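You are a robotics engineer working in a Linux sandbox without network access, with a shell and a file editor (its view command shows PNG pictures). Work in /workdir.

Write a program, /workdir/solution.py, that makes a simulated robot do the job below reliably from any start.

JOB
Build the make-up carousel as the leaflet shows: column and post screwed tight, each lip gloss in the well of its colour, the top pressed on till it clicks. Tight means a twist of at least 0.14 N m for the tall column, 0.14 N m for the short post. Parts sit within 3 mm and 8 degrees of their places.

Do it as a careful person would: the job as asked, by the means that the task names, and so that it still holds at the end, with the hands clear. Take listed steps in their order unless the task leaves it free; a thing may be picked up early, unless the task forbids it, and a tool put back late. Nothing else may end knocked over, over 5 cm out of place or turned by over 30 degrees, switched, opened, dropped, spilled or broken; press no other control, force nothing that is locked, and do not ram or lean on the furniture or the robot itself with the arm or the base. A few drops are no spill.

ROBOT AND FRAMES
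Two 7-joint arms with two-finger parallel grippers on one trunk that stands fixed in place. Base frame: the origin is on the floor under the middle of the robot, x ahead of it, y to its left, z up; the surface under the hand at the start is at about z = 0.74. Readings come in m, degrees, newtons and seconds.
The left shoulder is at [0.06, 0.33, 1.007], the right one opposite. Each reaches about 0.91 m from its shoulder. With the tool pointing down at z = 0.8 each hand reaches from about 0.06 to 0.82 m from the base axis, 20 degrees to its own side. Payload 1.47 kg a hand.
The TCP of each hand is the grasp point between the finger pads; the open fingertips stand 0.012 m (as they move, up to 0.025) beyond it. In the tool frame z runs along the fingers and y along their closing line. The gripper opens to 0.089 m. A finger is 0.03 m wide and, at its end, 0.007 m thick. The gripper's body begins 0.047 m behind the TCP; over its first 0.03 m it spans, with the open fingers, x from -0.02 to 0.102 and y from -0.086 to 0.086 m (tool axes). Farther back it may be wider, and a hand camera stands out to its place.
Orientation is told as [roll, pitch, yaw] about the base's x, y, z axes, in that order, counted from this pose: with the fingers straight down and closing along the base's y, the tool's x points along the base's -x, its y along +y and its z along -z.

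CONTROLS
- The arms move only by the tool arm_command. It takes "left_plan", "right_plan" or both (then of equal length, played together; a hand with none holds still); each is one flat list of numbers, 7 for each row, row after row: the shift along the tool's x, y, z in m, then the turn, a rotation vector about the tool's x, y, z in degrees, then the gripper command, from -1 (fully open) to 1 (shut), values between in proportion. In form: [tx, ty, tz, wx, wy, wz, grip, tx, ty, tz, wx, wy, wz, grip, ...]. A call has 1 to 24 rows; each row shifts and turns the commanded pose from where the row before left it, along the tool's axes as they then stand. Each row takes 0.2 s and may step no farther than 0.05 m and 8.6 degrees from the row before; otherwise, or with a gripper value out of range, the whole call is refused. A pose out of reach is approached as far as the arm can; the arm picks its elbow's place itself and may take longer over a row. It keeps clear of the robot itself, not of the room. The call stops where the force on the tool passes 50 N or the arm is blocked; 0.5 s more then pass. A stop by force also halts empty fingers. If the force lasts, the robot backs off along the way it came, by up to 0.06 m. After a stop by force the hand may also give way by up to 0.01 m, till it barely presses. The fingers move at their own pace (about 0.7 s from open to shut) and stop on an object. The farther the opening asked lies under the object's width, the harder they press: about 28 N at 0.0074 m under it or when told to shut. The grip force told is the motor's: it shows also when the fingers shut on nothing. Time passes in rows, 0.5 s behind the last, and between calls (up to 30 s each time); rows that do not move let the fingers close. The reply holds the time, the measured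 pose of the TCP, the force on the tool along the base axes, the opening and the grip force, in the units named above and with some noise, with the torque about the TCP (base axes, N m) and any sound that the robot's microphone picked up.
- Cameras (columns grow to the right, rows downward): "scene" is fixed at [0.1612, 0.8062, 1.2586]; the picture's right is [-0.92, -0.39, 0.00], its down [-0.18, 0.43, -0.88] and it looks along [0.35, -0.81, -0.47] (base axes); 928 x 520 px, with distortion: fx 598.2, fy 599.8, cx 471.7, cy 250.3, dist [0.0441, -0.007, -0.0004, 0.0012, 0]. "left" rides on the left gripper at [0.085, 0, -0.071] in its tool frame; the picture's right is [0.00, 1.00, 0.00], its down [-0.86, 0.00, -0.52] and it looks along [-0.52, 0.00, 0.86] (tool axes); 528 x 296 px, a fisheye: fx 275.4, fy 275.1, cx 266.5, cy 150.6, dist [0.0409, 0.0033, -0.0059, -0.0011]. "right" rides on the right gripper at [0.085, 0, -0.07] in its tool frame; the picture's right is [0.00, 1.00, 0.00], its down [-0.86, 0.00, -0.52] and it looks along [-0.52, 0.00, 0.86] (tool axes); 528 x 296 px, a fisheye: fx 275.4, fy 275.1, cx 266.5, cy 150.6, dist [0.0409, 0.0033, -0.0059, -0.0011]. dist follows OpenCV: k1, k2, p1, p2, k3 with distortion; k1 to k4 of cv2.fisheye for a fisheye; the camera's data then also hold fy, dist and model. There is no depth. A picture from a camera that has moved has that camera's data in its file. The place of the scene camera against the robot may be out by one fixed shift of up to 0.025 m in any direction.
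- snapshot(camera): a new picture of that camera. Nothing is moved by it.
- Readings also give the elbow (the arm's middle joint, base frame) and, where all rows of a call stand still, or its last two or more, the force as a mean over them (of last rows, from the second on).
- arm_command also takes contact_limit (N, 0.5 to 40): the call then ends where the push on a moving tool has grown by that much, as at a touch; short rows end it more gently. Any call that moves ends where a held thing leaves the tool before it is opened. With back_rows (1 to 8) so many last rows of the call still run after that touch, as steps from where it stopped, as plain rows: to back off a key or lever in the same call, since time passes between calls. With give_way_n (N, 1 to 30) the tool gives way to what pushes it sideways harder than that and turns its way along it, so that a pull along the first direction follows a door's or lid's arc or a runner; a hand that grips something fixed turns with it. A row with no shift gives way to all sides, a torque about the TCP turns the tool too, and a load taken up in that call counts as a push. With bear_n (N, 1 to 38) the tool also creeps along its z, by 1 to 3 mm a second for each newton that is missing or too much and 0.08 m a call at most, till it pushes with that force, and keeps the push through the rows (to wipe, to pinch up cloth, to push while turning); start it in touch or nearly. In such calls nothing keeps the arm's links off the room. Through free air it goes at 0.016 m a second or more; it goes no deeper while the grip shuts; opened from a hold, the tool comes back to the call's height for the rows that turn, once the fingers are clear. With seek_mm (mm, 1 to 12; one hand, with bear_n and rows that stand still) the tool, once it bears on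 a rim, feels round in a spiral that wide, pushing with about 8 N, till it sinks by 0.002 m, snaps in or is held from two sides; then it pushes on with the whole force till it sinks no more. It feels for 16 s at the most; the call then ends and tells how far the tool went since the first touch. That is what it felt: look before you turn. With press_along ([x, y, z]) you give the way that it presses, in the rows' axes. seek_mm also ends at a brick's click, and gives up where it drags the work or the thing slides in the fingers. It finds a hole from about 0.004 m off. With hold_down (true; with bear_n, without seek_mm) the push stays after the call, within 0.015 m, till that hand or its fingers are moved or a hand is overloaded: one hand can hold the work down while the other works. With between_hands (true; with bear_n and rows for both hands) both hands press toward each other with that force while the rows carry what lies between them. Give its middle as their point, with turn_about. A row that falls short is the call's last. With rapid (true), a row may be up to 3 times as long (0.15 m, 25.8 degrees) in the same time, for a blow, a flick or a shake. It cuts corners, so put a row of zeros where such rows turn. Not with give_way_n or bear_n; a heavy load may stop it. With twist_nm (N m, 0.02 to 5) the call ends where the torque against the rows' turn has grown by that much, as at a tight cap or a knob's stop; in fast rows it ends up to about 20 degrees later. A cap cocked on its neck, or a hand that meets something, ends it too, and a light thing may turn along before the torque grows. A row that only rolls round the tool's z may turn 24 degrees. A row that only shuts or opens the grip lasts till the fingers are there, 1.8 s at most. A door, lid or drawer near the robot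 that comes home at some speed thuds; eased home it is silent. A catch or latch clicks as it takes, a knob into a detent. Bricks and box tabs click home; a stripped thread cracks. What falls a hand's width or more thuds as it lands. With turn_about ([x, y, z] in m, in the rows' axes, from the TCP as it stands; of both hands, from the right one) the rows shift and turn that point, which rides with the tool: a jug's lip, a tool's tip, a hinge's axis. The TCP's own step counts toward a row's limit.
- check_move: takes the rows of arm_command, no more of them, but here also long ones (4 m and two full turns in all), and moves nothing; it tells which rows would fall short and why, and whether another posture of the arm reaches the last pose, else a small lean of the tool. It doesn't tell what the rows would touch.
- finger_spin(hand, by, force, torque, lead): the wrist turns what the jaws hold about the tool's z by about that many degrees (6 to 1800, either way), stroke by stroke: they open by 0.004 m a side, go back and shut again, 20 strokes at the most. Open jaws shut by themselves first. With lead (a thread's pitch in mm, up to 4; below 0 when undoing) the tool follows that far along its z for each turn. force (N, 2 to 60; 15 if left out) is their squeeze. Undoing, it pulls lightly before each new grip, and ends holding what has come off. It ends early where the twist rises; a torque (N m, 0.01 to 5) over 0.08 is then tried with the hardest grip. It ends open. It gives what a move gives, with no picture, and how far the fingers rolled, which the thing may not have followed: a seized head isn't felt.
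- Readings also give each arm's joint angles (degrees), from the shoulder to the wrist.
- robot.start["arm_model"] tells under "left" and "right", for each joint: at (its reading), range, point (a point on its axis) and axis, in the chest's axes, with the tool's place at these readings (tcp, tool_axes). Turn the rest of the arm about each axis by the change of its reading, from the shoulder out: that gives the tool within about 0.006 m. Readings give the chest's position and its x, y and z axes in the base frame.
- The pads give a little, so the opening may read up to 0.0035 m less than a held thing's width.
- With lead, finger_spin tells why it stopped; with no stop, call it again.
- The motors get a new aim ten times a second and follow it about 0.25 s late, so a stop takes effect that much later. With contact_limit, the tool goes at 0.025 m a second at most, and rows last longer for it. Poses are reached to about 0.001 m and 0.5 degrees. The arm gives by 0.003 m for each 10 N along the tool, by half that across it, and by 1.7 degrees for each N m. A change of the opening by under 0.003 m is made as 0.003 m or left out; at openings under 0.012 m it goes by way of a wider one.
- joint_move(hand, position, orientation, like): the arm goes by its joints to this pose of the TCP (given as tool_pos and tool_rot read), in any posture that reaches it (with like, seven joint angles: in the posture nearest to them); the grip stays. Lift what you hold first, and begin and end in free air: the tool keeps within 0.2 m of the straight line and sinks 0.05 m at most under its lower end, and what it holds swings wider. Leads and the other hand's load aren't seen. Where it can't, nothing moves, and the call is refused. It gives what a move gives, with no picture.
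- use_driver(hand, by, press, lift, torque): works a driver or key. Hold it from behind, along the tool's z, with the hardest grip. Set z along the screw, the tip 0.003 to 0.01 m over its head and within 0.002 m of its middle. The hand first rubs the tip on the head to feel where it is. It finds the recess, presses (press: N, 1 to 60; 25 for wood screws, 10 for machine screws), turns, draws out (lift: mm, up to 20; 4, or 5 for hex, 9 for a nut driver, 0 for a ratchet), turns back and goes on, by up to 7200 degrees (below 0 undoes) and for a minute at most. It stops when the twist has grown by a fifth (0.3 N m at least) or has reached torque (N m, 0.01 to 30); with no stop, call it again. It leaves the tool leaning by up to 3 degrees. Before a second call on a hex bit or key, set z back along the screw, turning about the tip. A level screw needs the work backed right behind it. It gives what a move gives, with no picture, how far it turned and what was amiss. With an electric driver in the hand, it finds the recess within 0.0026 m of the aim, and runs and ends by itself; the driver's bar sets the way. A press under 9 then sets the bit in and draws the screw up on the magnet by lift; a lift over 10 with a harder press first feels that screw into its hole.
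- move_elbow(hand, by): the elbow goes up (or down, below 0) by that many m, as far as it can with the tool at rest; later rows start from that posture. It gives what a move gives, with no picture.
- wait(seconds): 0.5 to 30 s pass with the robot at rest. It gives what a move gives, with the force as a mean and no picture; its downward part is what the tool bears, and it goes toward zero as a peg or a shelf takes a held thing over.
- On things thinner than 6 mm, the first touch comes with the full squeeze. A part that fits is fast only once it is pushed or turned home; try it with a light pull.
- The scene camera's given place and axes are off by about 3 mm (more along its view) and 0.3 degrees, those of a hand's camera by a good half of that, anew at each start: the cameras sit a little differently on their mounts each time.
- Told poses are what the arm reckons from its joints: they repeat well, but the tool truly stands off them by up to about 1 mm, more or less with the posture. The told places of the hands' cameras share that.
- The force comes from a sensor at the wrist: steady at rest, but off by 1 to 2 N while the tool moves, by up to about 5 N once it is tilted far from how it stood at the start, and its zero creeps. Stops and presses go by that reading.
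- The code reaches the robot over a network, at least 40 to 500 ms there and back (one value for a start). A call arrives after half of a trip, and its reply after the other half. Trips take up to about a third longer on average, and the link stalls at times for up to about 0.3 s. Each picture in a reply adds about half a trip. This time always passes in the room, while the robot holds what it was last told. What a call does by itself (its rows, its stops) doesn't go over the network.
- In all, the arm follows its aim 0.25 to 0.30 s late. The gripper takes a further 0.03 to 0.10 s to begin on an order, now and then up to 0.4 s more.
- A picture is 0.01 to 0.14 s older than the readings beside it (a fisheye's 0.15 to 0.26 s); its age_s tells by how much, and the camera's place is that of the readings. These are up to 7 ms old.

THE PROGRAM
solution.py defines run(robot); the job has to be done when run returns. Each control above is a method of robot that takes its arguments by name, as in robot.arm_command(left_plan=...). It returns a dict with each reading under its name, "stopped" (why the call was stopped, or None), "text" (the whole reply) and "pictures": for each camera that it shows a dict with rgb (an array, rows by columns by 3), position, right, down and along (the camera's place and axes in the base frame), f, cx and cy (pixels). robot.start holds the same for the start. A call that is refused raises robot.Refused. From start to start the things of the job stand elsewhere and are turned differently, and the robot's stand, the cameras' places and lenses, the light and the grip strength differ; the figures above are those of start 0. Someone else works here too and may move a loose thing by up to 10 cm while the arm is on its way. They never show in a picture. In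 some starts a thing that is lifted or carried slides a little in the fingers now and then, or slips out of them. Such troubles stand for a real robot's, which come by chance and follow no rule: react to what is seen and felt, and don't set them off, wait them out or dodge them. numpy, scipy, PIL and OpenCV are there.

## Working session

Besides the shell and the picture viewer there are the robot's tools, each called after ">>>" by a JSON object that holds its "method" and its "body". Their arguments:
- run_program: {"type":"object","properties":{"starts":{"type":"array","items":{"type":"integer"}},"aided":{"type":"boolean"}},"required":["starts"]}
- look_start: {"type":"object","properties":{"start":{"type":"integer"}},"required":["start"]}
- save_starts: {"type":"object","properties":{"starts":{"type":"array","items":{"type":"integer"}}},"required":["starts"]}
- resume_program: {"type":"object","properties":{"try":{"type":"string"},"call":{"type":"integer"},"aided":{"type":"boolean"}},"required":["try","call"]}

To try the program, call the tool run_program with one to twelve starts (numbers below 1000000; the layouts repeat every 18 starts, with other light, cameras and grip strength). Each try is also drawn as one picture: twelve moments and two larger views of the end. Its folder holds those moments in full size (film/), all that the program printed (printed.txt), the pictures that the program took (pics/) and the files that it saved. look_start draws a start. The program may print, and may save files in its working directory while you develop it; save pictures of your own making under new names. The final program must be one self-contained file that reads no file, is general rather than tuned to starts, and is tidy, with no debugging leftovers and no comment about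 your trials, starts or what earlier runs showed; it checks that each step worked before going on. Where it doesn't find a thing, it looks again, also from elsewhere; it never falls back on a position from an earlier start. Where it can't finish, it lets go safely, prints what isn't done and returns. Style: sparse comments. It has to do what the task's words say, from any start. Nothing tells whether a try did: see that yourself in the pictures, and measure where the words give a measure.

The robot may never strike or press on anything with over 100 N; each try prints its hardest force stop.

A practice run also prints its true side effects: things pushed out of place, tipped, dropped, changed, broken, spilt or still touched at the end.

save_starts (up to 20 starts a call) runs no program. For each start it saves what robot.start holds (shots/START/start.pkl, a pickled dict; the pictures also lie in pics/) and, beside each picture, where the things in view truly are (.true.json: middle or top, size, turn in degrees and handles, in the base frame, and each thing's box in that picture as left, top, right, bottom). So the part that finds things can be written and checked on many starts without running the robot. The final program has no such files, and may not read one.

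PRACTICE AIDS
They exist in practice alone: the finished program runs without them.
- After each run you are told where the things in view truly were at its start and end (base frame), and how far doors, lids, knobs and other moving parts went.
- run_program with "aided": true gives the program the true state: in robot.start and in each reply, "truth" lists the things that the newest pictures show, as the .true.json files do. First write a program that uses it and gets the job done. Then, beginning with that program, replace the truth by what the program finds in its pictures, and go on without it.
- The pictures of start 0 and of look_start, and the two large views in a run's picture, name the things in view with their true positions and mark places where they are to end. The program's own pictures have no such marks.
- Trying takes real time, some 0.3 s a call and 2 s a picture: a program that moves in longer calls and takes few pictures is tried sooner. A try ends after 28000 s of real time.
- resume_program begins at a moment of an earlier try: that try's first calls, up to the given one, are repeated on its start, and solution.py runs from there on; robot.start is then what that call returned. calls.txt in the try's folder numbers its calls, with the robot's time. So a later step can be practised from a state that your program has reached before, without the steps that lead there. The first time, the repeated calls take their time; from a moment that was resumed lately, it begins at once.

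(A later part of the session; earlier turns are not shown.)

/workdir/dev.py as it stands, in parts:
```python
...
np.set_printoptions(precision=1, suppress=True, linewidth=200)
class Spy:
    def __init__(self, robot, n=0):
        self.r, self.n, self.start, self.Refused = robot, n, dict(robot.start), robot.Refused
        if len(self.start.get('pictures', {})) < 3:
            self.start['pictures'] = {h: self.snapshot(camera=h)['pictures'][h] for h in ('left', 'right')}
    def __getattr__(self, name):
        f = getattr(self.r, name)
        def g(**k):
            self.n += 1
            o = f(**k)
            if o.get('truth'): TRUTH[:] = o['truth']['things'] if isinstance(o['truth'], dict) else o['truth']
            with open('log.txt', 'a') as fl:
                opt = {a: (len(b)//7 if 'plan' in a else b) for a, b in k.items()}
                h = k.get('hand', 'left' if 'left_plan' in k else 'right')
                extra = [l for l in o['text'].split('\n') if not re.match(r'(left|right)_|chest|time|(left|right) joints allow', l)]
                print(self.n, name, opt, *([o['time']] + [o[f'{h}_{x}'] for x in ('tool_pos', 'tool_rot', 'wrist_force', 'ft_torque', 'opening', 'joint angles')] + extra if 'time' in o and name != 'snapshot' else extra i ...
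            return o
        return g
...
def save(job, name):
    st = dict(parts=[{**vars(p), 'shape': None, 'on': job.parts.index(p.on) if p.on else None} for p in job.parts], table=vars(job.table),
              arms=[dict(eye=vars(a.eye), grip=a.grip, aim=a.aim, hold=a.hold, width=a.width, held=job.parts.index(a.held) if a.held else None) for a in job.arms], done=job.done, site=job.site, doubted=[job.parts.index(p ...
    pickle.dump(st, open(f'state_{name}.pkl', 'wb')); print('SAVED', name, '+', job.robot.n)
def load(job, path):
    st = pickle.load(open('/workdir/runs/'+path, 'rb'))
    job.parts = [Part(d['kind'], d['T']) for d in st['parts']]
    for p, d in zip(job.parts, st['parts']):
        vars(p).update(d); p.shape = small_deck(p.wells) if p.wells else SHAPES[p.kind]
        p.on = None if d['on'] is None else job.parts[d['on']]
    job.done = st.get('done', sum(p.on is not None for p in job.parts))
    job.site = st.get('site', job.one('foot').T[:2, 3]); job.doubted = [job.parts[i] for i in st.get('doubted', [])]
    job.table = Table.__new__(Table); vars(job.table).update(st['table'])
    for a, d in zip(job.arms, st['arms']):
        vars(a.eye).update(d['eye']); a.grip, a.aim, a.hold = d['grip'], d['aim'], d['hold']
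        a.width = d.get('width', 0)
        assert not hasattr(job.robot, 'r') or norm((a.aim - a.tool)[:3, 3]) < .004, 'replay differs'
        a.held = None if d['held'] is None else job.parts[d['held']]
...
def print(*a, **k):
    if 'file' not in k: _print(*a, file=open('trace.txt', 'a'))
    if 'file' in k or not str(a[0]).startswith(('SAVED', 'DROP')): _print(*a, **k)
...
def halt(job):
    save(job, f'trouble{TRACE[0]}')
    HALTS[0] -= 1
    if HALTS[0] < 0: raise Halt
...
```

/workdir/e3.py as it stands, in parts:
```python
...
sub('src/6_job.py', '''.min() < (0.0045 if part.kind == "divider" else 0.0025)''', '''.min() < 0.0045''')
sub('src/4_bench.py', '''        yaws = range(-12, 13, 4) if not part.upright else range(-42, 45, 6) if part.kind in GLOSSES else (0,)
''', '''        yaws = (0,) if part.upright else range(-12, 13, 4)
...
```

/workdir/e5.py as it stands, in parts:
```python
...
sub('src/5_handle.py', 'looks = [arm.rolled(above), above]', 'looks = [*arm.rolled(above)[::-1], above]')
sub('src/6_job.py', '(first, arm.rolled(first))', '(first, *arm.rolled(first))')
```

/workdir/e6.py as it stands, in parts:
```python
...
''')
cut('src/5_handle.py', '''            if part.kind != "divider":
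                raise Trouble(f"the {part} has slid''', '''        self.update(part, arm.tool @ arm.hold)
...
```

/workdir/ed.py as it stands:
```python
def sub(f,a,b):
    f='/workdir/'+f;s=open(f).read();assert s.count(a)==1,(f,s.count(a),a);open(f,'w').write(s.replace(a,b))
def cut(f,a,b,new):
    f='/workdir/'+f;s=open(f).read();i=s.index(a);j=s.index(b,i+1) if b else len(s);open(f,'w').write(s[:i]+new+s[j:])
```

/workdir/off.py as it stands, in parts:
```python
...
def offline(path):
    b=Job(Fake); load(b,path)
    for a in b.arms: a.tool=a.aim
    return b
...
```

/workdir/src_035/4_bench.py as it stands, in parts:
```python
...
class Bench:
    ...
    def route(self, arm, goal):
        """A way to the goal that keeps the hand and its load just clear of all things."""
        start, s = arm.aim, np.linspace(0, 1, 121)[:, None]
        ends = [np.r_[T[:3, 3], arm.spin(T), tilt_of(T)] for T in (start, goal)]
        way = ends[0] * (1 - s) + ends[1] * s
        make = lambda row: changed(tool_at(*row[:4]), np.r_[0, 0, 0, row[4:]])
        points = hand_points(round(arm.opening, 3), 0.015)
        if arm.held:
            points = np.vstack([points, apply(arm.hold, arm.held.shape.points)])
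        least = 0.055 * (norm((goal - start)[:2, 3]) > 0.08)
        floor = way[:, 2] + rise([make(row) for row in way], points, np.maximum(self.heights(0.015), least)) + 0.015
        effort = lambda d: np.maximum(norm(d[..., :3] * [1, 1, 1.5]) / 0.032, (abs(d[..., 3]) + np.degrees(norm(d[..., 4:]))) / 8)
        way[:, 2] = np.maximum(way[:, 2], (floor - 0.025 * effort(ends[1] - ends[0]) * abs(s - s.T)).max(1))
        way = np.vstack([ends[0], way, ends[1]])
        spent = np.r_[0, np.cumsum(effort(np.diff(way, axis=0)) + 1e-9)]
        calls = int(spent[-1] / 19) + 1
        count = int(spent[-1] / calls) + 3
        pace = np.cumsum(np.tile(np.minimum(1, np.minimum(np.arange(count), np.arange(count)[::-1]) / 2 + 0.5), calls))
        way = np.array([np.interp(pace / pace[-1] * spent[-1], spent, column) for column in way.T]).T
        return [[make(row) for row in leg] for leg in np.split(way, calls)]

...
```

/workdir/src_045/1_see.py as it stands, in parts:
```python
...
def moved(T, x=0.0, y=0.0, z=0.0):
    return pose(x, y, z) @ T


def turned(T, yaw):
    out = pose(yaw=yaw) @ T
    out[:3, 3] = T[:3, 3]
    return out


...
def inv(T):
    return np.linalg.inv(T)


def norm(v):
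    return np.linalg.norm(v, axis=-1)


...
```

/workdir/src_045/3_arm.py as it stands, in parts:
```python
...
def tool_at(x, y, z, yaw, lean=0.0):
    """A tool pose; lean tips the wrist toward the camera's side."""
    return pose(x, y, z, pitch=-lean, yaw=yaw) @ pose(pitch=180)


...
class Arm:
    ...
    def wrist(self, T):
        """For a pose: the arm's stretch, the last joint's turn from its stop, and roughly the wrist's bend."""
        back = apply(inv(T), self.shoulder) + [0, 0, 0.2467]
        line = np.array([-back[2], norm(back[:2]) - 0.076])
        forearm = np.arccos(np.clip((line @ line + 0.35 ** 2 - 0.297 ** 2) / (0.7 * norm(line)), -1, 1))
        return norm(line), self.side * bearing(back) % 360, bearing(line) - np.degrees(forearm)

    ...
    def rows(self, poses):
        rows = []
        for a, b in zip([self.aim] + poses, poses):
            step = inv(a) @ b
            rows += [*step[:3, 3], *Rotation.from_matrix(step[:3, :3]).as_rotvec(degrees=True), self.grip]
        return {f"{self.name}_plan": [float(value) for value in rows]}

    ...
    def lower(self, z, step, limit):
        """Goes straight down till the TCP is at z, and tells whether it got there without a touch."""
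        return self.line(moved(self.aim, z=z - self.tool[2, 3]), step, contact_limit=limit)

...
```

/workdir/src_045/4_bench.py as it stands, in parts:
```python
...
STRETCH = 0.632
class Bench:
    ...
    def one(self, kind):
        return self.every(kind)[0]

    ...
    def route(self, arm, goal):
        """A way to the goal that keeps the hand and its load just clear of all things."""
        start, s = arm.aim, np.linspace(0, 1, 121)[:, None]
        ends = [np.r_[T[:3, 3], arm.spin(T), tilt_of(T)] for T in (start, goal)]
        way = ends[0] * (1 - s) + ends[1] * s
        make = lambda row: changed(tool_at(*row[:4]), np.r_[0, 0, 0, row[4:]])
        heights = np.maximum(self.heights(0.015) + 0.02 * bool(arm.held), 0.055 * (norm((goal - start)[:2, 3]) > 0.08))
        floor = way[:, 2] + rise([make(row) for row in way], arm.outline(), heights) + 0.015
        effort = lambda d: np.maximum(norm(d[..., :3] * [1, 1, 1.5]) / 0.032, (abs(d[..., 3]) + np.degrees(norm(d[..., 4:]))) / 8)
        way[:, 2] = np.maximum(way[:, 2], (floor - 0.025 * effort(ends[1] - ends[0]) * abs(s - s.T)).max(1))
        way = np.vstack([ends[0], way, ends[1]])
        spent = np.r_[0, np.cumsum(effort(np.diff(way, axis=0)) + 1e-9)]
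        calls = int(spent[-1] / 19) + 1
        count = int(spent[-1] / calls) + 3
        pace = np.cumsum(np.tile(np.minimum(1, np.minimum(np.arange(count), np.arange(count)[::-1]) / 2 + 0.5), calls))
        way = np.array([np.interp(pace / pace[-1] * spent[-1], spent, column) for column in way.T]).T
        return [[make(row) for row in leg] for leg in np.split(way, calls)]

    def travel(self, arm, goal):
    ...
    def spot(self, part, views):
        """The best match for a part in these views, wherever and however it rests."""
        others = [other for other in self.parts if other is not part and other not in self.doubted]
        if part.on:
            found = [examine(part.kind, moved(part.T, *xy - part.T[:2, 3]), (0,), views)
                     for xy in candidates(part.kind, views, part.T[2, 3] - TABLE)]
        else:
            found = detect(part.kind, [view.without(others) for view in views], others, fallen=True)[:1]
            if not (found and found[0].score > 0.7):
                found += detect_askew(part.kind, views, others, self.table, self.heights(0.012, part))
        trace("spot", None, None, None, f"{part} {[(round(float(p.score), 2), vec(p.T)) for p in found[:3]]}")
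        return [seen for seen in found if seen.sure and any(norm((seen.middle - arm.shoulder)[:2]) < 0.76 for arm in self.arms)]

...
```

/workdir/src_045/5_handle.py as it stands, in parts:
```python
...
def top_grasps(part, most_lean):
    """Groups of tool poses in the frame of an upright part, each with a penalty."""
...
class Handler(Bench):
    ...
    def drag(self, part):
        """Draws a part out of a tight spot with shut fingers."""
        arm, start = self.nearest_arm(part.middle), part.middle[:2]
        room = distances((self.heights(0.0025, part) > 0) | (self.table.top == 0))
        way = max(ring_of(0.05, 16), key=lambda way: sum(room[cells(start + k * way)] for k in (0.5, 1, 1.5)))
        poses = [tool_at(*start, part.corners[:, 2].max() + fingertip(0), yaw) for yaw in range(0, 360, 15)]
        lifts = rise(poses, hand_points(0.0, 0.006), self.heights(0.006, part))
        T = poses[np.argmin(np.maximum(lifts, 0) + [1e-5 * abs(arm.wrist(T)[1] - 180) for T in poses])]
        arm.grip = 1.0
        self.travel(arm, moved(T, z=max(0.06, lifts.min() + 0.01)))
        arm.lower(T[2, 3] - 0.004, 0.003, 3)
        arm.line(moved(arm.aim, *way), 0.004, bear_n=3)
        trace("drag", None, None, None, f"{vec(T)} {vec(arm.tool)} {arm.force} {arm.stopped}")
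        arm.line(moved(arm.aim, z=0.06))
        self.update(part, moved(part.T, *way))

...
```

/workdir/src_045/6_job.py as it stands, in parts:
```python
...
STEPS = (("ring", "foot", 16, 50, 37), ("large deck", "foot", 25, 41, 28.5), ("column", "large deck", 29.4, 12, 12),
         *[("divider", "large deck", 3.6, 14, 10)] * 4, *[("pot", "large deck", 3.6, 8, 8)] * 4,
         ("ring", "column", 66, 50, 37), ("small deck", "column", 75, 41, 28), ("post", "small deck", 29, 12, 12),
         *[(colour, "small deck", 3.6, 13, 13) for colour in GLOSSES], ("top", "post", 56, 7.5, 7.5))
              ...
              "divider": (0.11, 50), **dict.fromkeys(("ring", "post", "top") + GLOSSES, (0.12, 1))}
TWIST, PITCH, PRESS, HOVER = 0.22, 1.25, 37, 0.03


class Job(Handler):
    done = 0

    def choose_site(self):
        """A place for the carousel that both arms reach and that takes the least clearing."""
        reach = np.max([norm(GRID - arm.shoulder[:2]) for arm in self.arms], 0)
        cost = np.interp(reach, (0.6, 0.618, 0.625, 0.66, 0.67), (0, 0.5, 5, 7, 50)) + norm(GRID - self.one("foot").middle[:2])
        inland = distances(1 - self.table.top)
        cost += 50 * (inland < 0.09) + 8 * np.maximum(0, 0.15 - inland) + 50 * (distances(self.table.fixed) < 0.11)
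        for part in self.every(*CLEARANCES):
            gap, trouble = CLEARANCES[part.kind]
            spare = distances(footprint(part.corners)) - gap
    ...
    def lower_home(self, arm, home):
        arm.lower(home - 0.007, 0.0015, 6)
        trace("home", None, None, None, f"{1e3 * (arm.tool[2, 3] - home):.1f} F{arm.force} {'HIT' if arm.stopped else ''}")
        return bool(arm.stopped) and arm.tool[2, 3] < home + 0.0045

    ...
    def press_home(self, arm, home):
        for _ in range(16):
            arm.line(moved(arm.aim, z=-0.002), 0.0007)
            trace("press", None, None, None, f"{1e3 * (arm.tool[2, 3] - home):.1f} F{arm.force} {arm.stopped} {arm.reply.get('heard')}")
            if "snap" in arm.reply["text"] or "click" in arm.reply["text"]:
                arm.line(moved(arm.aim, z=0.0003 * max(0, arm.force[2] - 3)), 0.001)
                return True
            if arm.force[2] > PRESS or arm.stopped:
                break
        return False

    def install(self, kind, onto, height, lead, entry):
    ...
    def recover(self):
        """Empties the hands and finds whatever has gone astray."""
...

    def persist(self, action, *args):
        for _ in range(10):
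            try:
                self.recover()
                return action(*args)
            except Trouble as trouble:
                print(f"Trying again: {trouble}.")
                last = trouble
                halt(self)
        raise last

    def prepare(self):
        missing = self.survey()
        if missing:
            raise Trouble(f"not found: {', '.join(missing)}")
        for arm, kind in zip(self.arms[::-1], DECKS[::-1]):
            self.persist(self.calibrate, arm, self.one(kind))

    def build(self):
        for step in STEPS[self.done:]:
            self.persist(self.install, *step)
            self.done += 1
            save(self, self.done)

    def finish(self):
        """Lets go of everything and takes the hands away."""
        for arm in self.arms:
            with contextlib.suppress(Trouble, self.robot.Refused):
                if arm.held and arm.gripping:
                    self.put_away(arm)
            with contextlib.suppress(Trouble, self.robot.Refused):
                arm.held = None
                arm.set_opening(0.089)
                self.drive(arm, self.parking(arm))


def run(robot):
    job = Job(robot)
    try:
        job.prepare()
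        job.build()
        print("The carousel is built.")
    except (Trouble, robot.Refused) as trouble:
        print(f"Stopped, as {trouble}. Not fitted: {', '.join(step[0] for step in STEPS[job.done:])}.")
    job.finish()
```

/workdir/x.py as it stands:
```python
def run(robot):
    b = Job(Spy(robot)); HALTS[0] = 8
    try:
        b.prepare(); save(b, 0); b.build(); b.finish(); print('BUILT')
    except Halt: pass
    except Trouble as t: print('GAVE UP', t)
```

```bash
cd /workdir && cat > e7.py <<'EOF'
from ed import *
sub('src/6_job.py', '''        arm.lower(home - 0.007, 0.0015, 6)
''', '''        arm.lower(home - (0.03 if arm.held.kind == "divider" else 0.007), 0.0015, 6)
''')
sub('src/6_job.py', '0.22, 1.25, 37, 0.03', '0.22, 1.25, 40, 0.03')
sub('src/6_job.py', 'for _ in range(16):', 'for _ in range(20):')
sub('src/4_bench.py', '''any(norm((seen.middle - arm.shoulder)[:2]) < 0.76 for arm in self.arms)]''',
    '''any(norm(seen.middle - arm.shoulder) < 0.91 for arm in self.arms)]''')
sub('src/4_bench.py', '''        way[:, 2] = np.maximum(way[:, 2], (floor - 0.025''', '''        if arm.held:
            floor[[0, -1]] = np.maximum(floor, way[:, 2])[[0, -1]]
            way[:, 2] = way[:, 2].min()
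        way[:, 2] = np.maximum(way[:, 2], (floor - 0.025''')
sub('src/5_handle.py', '''        arm.grip = 1.0
        self.travel(arm, moved(T, z=max(0.06''', '''        if arm.wrist(T)[0] > STRETCH:
            return
        arm.grip = 1.0
        self.travel(arm, moved(T, z=max(0.06''')
sub('src/6_job.py', '''class Job(Handler):
    done = 0

''', '''class Job(Handler):
''')
cut('src/6_job.py', '    def persist(self', '    def prepare(self):', '''    def persist(self, action, *args):
        for attempts_left in reversed(range(10)):
            try:
                self.recover()
                return action(*args)
            except Trouble as trouble:
                if not attempts_left:
                    raise
                print(f"Trying again: {trouble}.")
                halt(self)

''')
cut('src/6_job.py', '    def build(self):', '    def finish(self):', '''    def pending(self):
        """The steps that are still to do."""
        mounted = [(part.kind, part.on.kind) for part in self.parts if part.on]
        return [step for k, step in enumerate(STEPS) if STEPS[:k + 1].count(step) > mounted.count(step[:2])]

    def advance(self):
        for step in self.pending()[:1]:
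            self.install(*step)

    def build(self):
        while self.pending():
            self.persist(self.advance)
            save(self, len(STEPS) - len(self.pending()))

''')
sub('src/6_job.py', "for step in STEPS[job.done:])", "for step in job.pending())")
sub('dev.py', "done=job.done, ", "")
sub('dev.py', "    job.done = st.get('done', sum(p.on is not None for p in job.parts))\n", "")
sub('dev.py', "class Spy:", "Job.done = property(lambda self: len(STEPS) - len(self.pending()))\nclass Spy:")
EOF
python3 e7.py; grep -n "def route" -A22 src/4_bench.py; cat > t15.py <<'EOF'
exec(open('off.py').read())
b=offline('045_start31/state_18.pkl'); print([s[0] for s in b.pending()])
a=b.arms[1]; p=b.one('top'); G=list(top_grasps(p,0))[0][1][0]
a.held,a.hold,a.opening,a.width=p,inv(G),.014,.014
a.aim=tool_at(.496,-.552,.825,-45); goal=tool_at(.527,-.062,1.033,-60)
for s,g in ((a.aim,goal),(goal,moved(a.aim,z=-.015)),(a.aim,moved(a.aim,z=.1)),(a.aim,turned(moved(a.aim,x=.03,z=-.015),-90))):
    a.aim=s; W=sum(b.route(a,g),[]); print(' '.join('%.0f/%.0f'%(T[1,3]*1e3,T[2,3]*1e3) for T in W)); r=np.array(list(a.rows(W).values())[0]).reshape(-1,7); print(norm(r[:,:3]).max(),norm(r[:,3:6]).max())
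EOF
python3 t15.py
```

```text
40:    def route(self, arm, goal):
41-        """A way to the goal that keeps the hand and its load just clear of all things."""
42-        start, s = arm.aim, np.linspace(0, 1, 121)[:, None]
43-        ends = [np.r_[T[:3, 3], arm.spin(T), tilt_of(T)] for T in (start, goal)]
44-        way = ends[0] * (1 - s) + ends[1] * s
45-        make = lambda row: changed(tool_at(*row[:4]), np.r_[0, 0, 0, row[4:]])
46-        heights = np.maximum(self.heights(0.015) + 0.02 * bool(arm.held), 0.055 * (norm((goal - start)[:2, 3]) > 0.08))
47-        floor = way[:, 2] + rise([make(row) for row in way], arm.outline(), heights) + 0.015
48-        effort = lambda d: np.maximum(norm(d[..., :3] * [1, 1, 1.5]) / 0.032, (abs(d[..., 3]) + np.degrees(norm(d[..., 4:]))) / 8)
49-        if arm.held:
50-            floor[[0, -1]] = np.maximum(floor, way[:, 2])[[0, -1]]
51-            way[:, 2] = way[:, 2].min()
52-        way[:, 2] = np.maximum(way[:, 2], (floor - 0.025 * effort(ends[1] - ends[0]) * abs(s - s.T)).max(1))
53-        way = np.vstack([ends[0], way, ends[1]])
54-        spent = np.r_[0, np.cumsum(effort(np.diff(way, axis=0)) + 1e-9)]
55-        calls = int(spent[-1] / 19) + 1
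56-        count = int(spent[-1] / calls) + 3
57-        pace = np.cumsum(np.tile(np.minimum(1, np.minimum(np.arange(count), np.arange(count)[::-1]) / 2 + 0.5), calls))
58-        way = np.array([np.interp(pace / pace[-1] * spent[-1], spent, column) for column in way.T]).T
59-        return [[make(row) for row in leg] for leg in np.split(way, calls)]
60-
61-    def travel(self, arm, goal):
62-        for other in self.arms:
['top']
-552/835 -550/852 -521/852 -493/852 -464/852 -436/852 -407/852 -379/852 -350/852 -322/852 -300/862 -284/877 -275/885 -267/893 -250/908 -234/924 -217/939 -200/955 -184/970 -167/985 -150/1000 -130/1012 -112/1027 -94/1040 -65/1040 -62/1033
0.028577246256657238 0.8730681785090826
-65/1040 -92/1040 -110/1028 -126/1014 -144/1001 -163/990 -178/975 -194/960 -210/945 -225/930 -241/915 -257/900 -273/885 -280/878 -288/870 -304/856 -329/852 -356/852 -383/852 -411/852 -438/852 -465/852 -492/852 -520/852 -547/852 -552/837 -552/819 -552/810
0.027314067415170395 0.8344765927291395
-552/833 -552/850 -552/867 -552/883 -552/900 -552/917 -552/925
0.01666666673635564 0.0
-552/817 -552/817 -552/817 -552/817 -552/817 -552/817 -552/817 -552/817 -552/817 -552/817 -552/817 -552/817 -552/817 -552/810
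0.007908038220733377 7.159979688533005
```

```bash
cd /workdir && cat full.sh final.sh build.sh && wc -l src/*
```

```text
#!/bin/bash
cat > /workdir/x.py <<EOT
def run(robot):
    b = Job(Spy(robot)); HALTS[0] = ${1:-1}
    try:
        b.prepare(); save(b, 0); b.build(); b.finish(); print('BUILT')
    except Halt: pass
    except Trouble as t: print('GAVE UP', t)
EOT
/workdir/build.sh dev.py x.py
#!/bin/bash
cd /workdir
cat src/[1-9]_*.py | grep -v '^ *\(trace\|save\|halt\)(' > solution.py && python3 -m py_compile solution.py && wc -l solution.py
#!/bin/bash
# ./build.sh [dev files...]
cd /workdir
cat src/[1-9]_*.py "$@" > solution.py && python3 -m py_compile solution.py && wc -l solution.py
  423 src/1_see.py
  343 src/2_find.py
  150 src/3_arm.py
  232 src/4_bench.py
  253 src/5_handle.py
  243 src/6_job.py
 1644 total
```

```bash
cd /workdir && cat src/6_job.py
```

```text
# ---------------------------------------------------------------- the job

# The leaflet's steps: a part, what it goes on, and in mm the height of its seat there and how far
# over the seat it first meets something and its close fit begins.
STEPS = (("ring", "foot", 16, 50, 37), ("large deck", "foot", 25, 41, 28.5), ("column", "large deck", 29.4, 12, 12),
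         *[("divider", "large deck", 3.6, 14, 10)] * 4, *[("pot", "large deck", 3.6, 8, 8)] * 4,
         ("ring", "column", 66, 50, 37), ("small deck", "column", 75, 41, 28), ("post", "small deck", 29, 12, 12),
         *[(colour, "small deck", 3.6, 13, 13) for colour in GLOSSES], ("top", "post", 56, 7.5, 7.5))
SEARCH = [(0, 0), (0, 0), *ring_of(1.3, 6), *ring_of(2.6, 12)]
# How far each kind has to be from the carousel's axis, and the trouble of moving it away.
CLEARANCES = {"large deck": (0.085, 4), "small deck": (0.11, 2), "pot": (0.11, 1), "column": (0.11, 50),
              "divider": (0.11, 50), **dict.fromkeys(("ring", "post", "top") + GLOSSES, (0.12, 1))}
TWIST, PITCH, PRESS, HOVER = 0.22, 1.25, 40, 0.03


class Job(Handler):
    def choose_site(self):
        """A place for the carousel that both arms reach and that takes the least clearing."""
        reach = np.max([norm(GRID - arm.shoulder[:2]) for arm in self.arms], 0)
        cost = np.interp(reach, (0.6, 0.618, 0.625, 0.66, 0.67), (0, 0.5, 5, 7, 50)) + norm(GRID - self.one("foot").middle[:2])
        inland = distances(1 - self.table.top)
        cost += 50 * (inland < 0.09) + 8 * np.maximum(0, 0.15 - inland) + 50 * (distances(self.table.fixed) < 0.11)
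        for part in self.every(*CLEARANCES):
            gap, trouble = CLEARANCES[part.kind]
            spare = distances(footprint(part.corners)) - gap
            cost += np.where(spare < 0.004, trouble, 0.3 * np.maximum(0, 1 - spare / 0.02))
        self.site = cheapest(cost)
        trace("site", None, None, None, f"{self.site * 1e3} {cost.min():.1f}")

    def clear_site(self):
        for part in self.every(*CLEARANCES):
            if part.on is None and distances(footprint(part.corners))[cells(self.site)] < CLEARANCES[part.kind][0] - 0.006:
                self.shift(part)

    def place_foot(self, foot):
        self.choose_site()
        self.clear_site()
        if norm(foot.middle[:2] - self.site) > 0.005:
            place = pose(*self.site, TABLE)
            arm = self.fetch(foot, [place], 16)
            self.set_down(arm, self.best_place(arm, [place @ turn for turn in turns(foot)]))
            self.sight(foot, self.look_from(arm, arm.aim))

    def arrange(self):
        """Sees to it that the carousel stands within reach and with room round it."""
        foot = self.one("foot")
        if any(part.on for part in self.parts):
            self.site = foot.middle[:2]
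        elif self.site is None or norm(foot.middle[:2] - self.site) > 0.01:
            self.place_foot(foot)
        self.clear_site()

    def seats(self, kind, base, height):
        """The free seats for this kind of part, in the frame of the part that it goes on."""
        radius, yaws = 0, (0,)
        if kind in GLOSSES:
            radius, yaws = WELL_R, (90 * base.wells.index(kind),)
        elif kind in ("divider", "pot"):
            radius, yaws = (SLOT_R, range(0, 360, 90)) if kind == "divider" else (SEAT_R, range(45, 360, 90))
        seats = [pose(yaw=yaw) @ pose(radius * MM, 0, height * MM) for yaw in yaws]
        return [seat for seat in seats
                if all(norm((base.T @ seat - other.T)[:3, 3]) > 0.015 for other in self.every(kind) if other.on is base)]

    def enter(self, arm, goal, lead, entry):
        """Lowers the held part till it has entered its close fit, feeling about for it if need be."""
        home = goal[2, 3]
        arm.line(moved(goal, z=arm.aim[2, 3] - home), 0.005)
        if not arm.lower(home + lead + 0.007, 0.003, 6):
            trace("early", None, None, None, f"{dif(goal, arm.tool)} {arm.force}")
            return False
        if lead > entry + 0.005:
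            arm.settle(moved(goal, z=lead + 0.007), 0.001)
            if not arm.lower(home + entry + 0.006, 0.002, 4):
                trace("lead", None, None, None, f"{dif(goal, arm.tool)}")
                return False
        too_high = 0
        for x, y in SEARCH:
            arm.settle(moved(goal, x * MM, y * MM, entry + 0.006))
            arm.lower(home + entry - 0.005, 0.0007, 4)
            trace("try", None, None, None, f"{x:.1f} {y:.1f} at{(inv(goal) @ arm.tool)[:2, 3] * 1e3} z{dif(goal, arm.tool)[2]:.1f} F{arm.force} {'HIT' if arm.stopped else ''}")
            if arm.tool[2, 3] < home + entry - 0.0035:
                return True
            too_high += arm.tool[2, 3] > home + entry + 0.004
            if too_high > 2:
                break
        return False

    def lower_home(self, arm, home):
        arm.lower(home - (0.03 if arm.held.kind == "divider" else 0.007), 0.0015, 6)
        trace("home", None, None, None, f"{1e3 * (arm.tool[2, 3] - home):.1f} F{arm.force} {'HIT' if arm.stopped else ''}")
        return bool(arm.stopped) and arm.tool[2, 3] < home + 0.0045

    def spin(self, arm, by, **options):
        arm.note(self.robot.finger_spin(hand=arm.name, by=by, force=30, lead=np.sign(by) * PITCH, **options))
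        arm.aim, arm.grip = arm.tool, jaws(arm.opening)
        trace("spin", None, None, None, f"{1e3 * arm.tool[2, 3]:.1f} {arm.reply['text'][arm.reply['text'].find('fingers rolled'):]!r}")
        if re.search(r"(on|hold) nothing", arm.reply["text"]):
            raise arm.loss()
        return abs(float(re.search(r"fingers rolled: (\S+)", arm.reply["text"])[1]))

    def screw_home(self, arm, home):
        """Screws the part in till it is tight, and out again if it gets tight too early or never."""
        arm.lower(home - 0.002, 0.0007, 4)
        trace("thread", None, None, None, f"{1e3 * (arm.tool[2, 3] - home):.1f} F{arm.force} {'HIT' if arm.stopped else ''}")
        turn = 0
        while turn < 2400:
            turn += max(90, self.spin(arm, 900, torque=TWIST))
            if "torque asked for" in arm.reply["text"]:
                if turn > 1100:
                    return True
                break
        self.spin(arm, -min(turn + 180, 1800))
        arm.set_opening(0)
        return False

    def press_home(self, arm, home):
        for _ in range(20):
            arm.line(moved(arm.aim, z=-0.002), 0.0007)
            trace("press", None, None, None, f"{1e3 * (arm.tool[2, 3] - home):.1f} F{arm.force} {arm.stopped} {arm.reply.get('heard')}")
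            if "snap" in arm.reply["text"] or "click" in arm.reply["text"]:
                arm.line(moved(arm.aim, z=0.0003 * max(0, arm.force[2] - 3)), 0.001)
                return True
            if arm.force[2] > PRESS or arm.stopped:
                break
        return False

    def install(self, kind, onto, height, lead, entry):
        self.arrange()
        base, lead, entry = self.one(onto), lead * MM, entry * MM
        seats, lean = self.seats(kind, base, height), 24 if kind in GLOSSES + ("pot", "divider") else 0
        loose = sorted((part for part in self.every(kind) if part.on is None), key=lambda part: norm(part.middle[:2] - self.site))
        part = min(loose if kind == "ring" else loose[::-1], key=lambda part: part.upright)
        arm = self.fetch(part, [base.T @ seat for seat in seats], lean)
        seat = inv(base.T) @ self.best_place(arm, [base.T @ seat @ turn for seat in seats for turn in turns(part)])
        above = moved(base.T @ seat @ inv(arm.hold), z=lead + HOVER)
        if kind in DECKS:
            aside = [above @ pose(-0.02, side * (part.shape.radius + 0.06)) for side in (1, -1)]
            self.hover(arm, min(aside, key=lambda T: arm.wrist(T)[0]))
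        else:
            self.travel(arm, above)
        self.sight(base, self.check_hold(arm))
        goal = base.T @ seat @ inv(arm.hold)
        if kind in DECKS:
            self.travel(arm, moved(goal, z=lead + HOVER))
        else:
            arm.line(moved(arm.aim, z=max(0, goal[2, 3] + lead + 0.012 - arm.aim[2, 3])), 0.005)
        drive_home = {"column": self.screw_home, "post": self.screw_home, "top": self.press_home}.get(kind, self.lower_home)
        if not (self.enter(arm, goal, lead, entry) and drive_home(arm, goal[2, 3])):
            arm.line(moved(arm.aim, z=goal[2, 3] + lead + 0.015 - arm.aim[2, 3]), 0.002, contact_limit=7)
            raise Trouble(f"the {part} didn't go home")
        self.release(arm, base.T @ seat)
        part.on = base
        if drive_home == self.lower_home:
            self.confirm(part, arm)

    def seated(self, part, view):
        """Whether the view shows a mounted part in its seat, which may have turned with its deck."""
        seen, places = self.measure(part, view.without([part.on], colour=part.kind)), [part.middle]
        if part.on.kind in DECKS and (base := self.measure(part.on, view)):
            places.append(apply(base.T @ inv(part.on.T), part.middle))
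        trace("confirm", None, None, None, f"{part} {seen and 1e3 * norm(seen.middle - places)}")
        return bool(seen) and norm(seen.middle - places).min() < 0.0045

    def confirm(self, part, arm):
        """Makes sure that a part that only rests in its seat is seen there from two sides."""
        first, agreed = arm.aim @ pose(y=0.025 * (part.kind == "divider")), 0
        close_ups = (self.look_from(arm, T) for T in (first, *arm.rolled(first)))
        for view in itertools.chain(close_ups, self.look_around(part.middle)):
            agreed += self.seated(part, view)
            if agreed == 2:
                return
        part.on = None
        raise self.doubt(part)

    def recover(self):
        """Empties the hands and finds whatever has gone astray."""
        for arm in self.arms:
            part = arm.held
            if part and arm.gripping:
                self.update(part, arm.tool @ arm.hold)
                self.put_away(arm)
            elif part:
                arm.held, part.T = None, pose(*(arm.tool @ arm.hold)[:2, 3], TABLE)
                self.doubted.append(part)
        while self.doubted:
            self.search(self.doubted[-1])
            self.doubted.pop()

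    def persist(self, action, *args):
        for attempts_left in reversed(range(10)):
            try:
                self.recover()
                return action(*args)
            except Trouble as trouble:
                if not attempts_left:
                    raise
                print(f"Trying again: {trouble}.")
                halt(self)

    def prepare(self):
        missing = self.survey()
        if missing:
            raise Trouble(f"not found: {', '.join(missing)}")
        for arm, kind in zip(self.arms[::-1], DECKS[::-1]):
            self.persist(self.calibrate, arm, self.one(kind))

    def pending(self):
        """The steps that are still to do."""
        mounted = [(part.kind, part.on.kind) for part in self.parts if part.on]
        return [step for k, step in enumerate(STEPS) if STEPS[:k + 1].count(step) > mounted.count(step[:2])]

    def advance(self):
        for step in self.pending()[:1]:
            self.install(*step)

    def build(self):
        while self.pending():
            self.persist(self.advance)
            save(self, len(STEPS) - len(self.pending()))

    def finish(self):
        """Lets go of everything and takes the hands away."""
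        for arm in self.arms:
            with contextlib.suppress(Trouble, self.robot.Refused):
                if arm.held and arm.gripping:
                    self.put_away(arm)
            with contextlib.suppress(Trouble, self.robot.Refused):
                arm.held = None
                arm.set_opening(0.089)
                self.drive(arm, self.parking(arm))


def run(robot):
    job = Job(robot)
    try:
        job.prepare()
        job.build()
        print("The carousel is built.")
    except (Trouble, robot.Refused) as trouble:
        print(f"Stopped, as {trouble}. Not fitted: {', '.join(step[0] for step in job.pending())}.")
    job.finish()
```

```bash
cd /workdir && ./full.sh 8 && cp -r src src_046
```

```text
1843 solution.py
```

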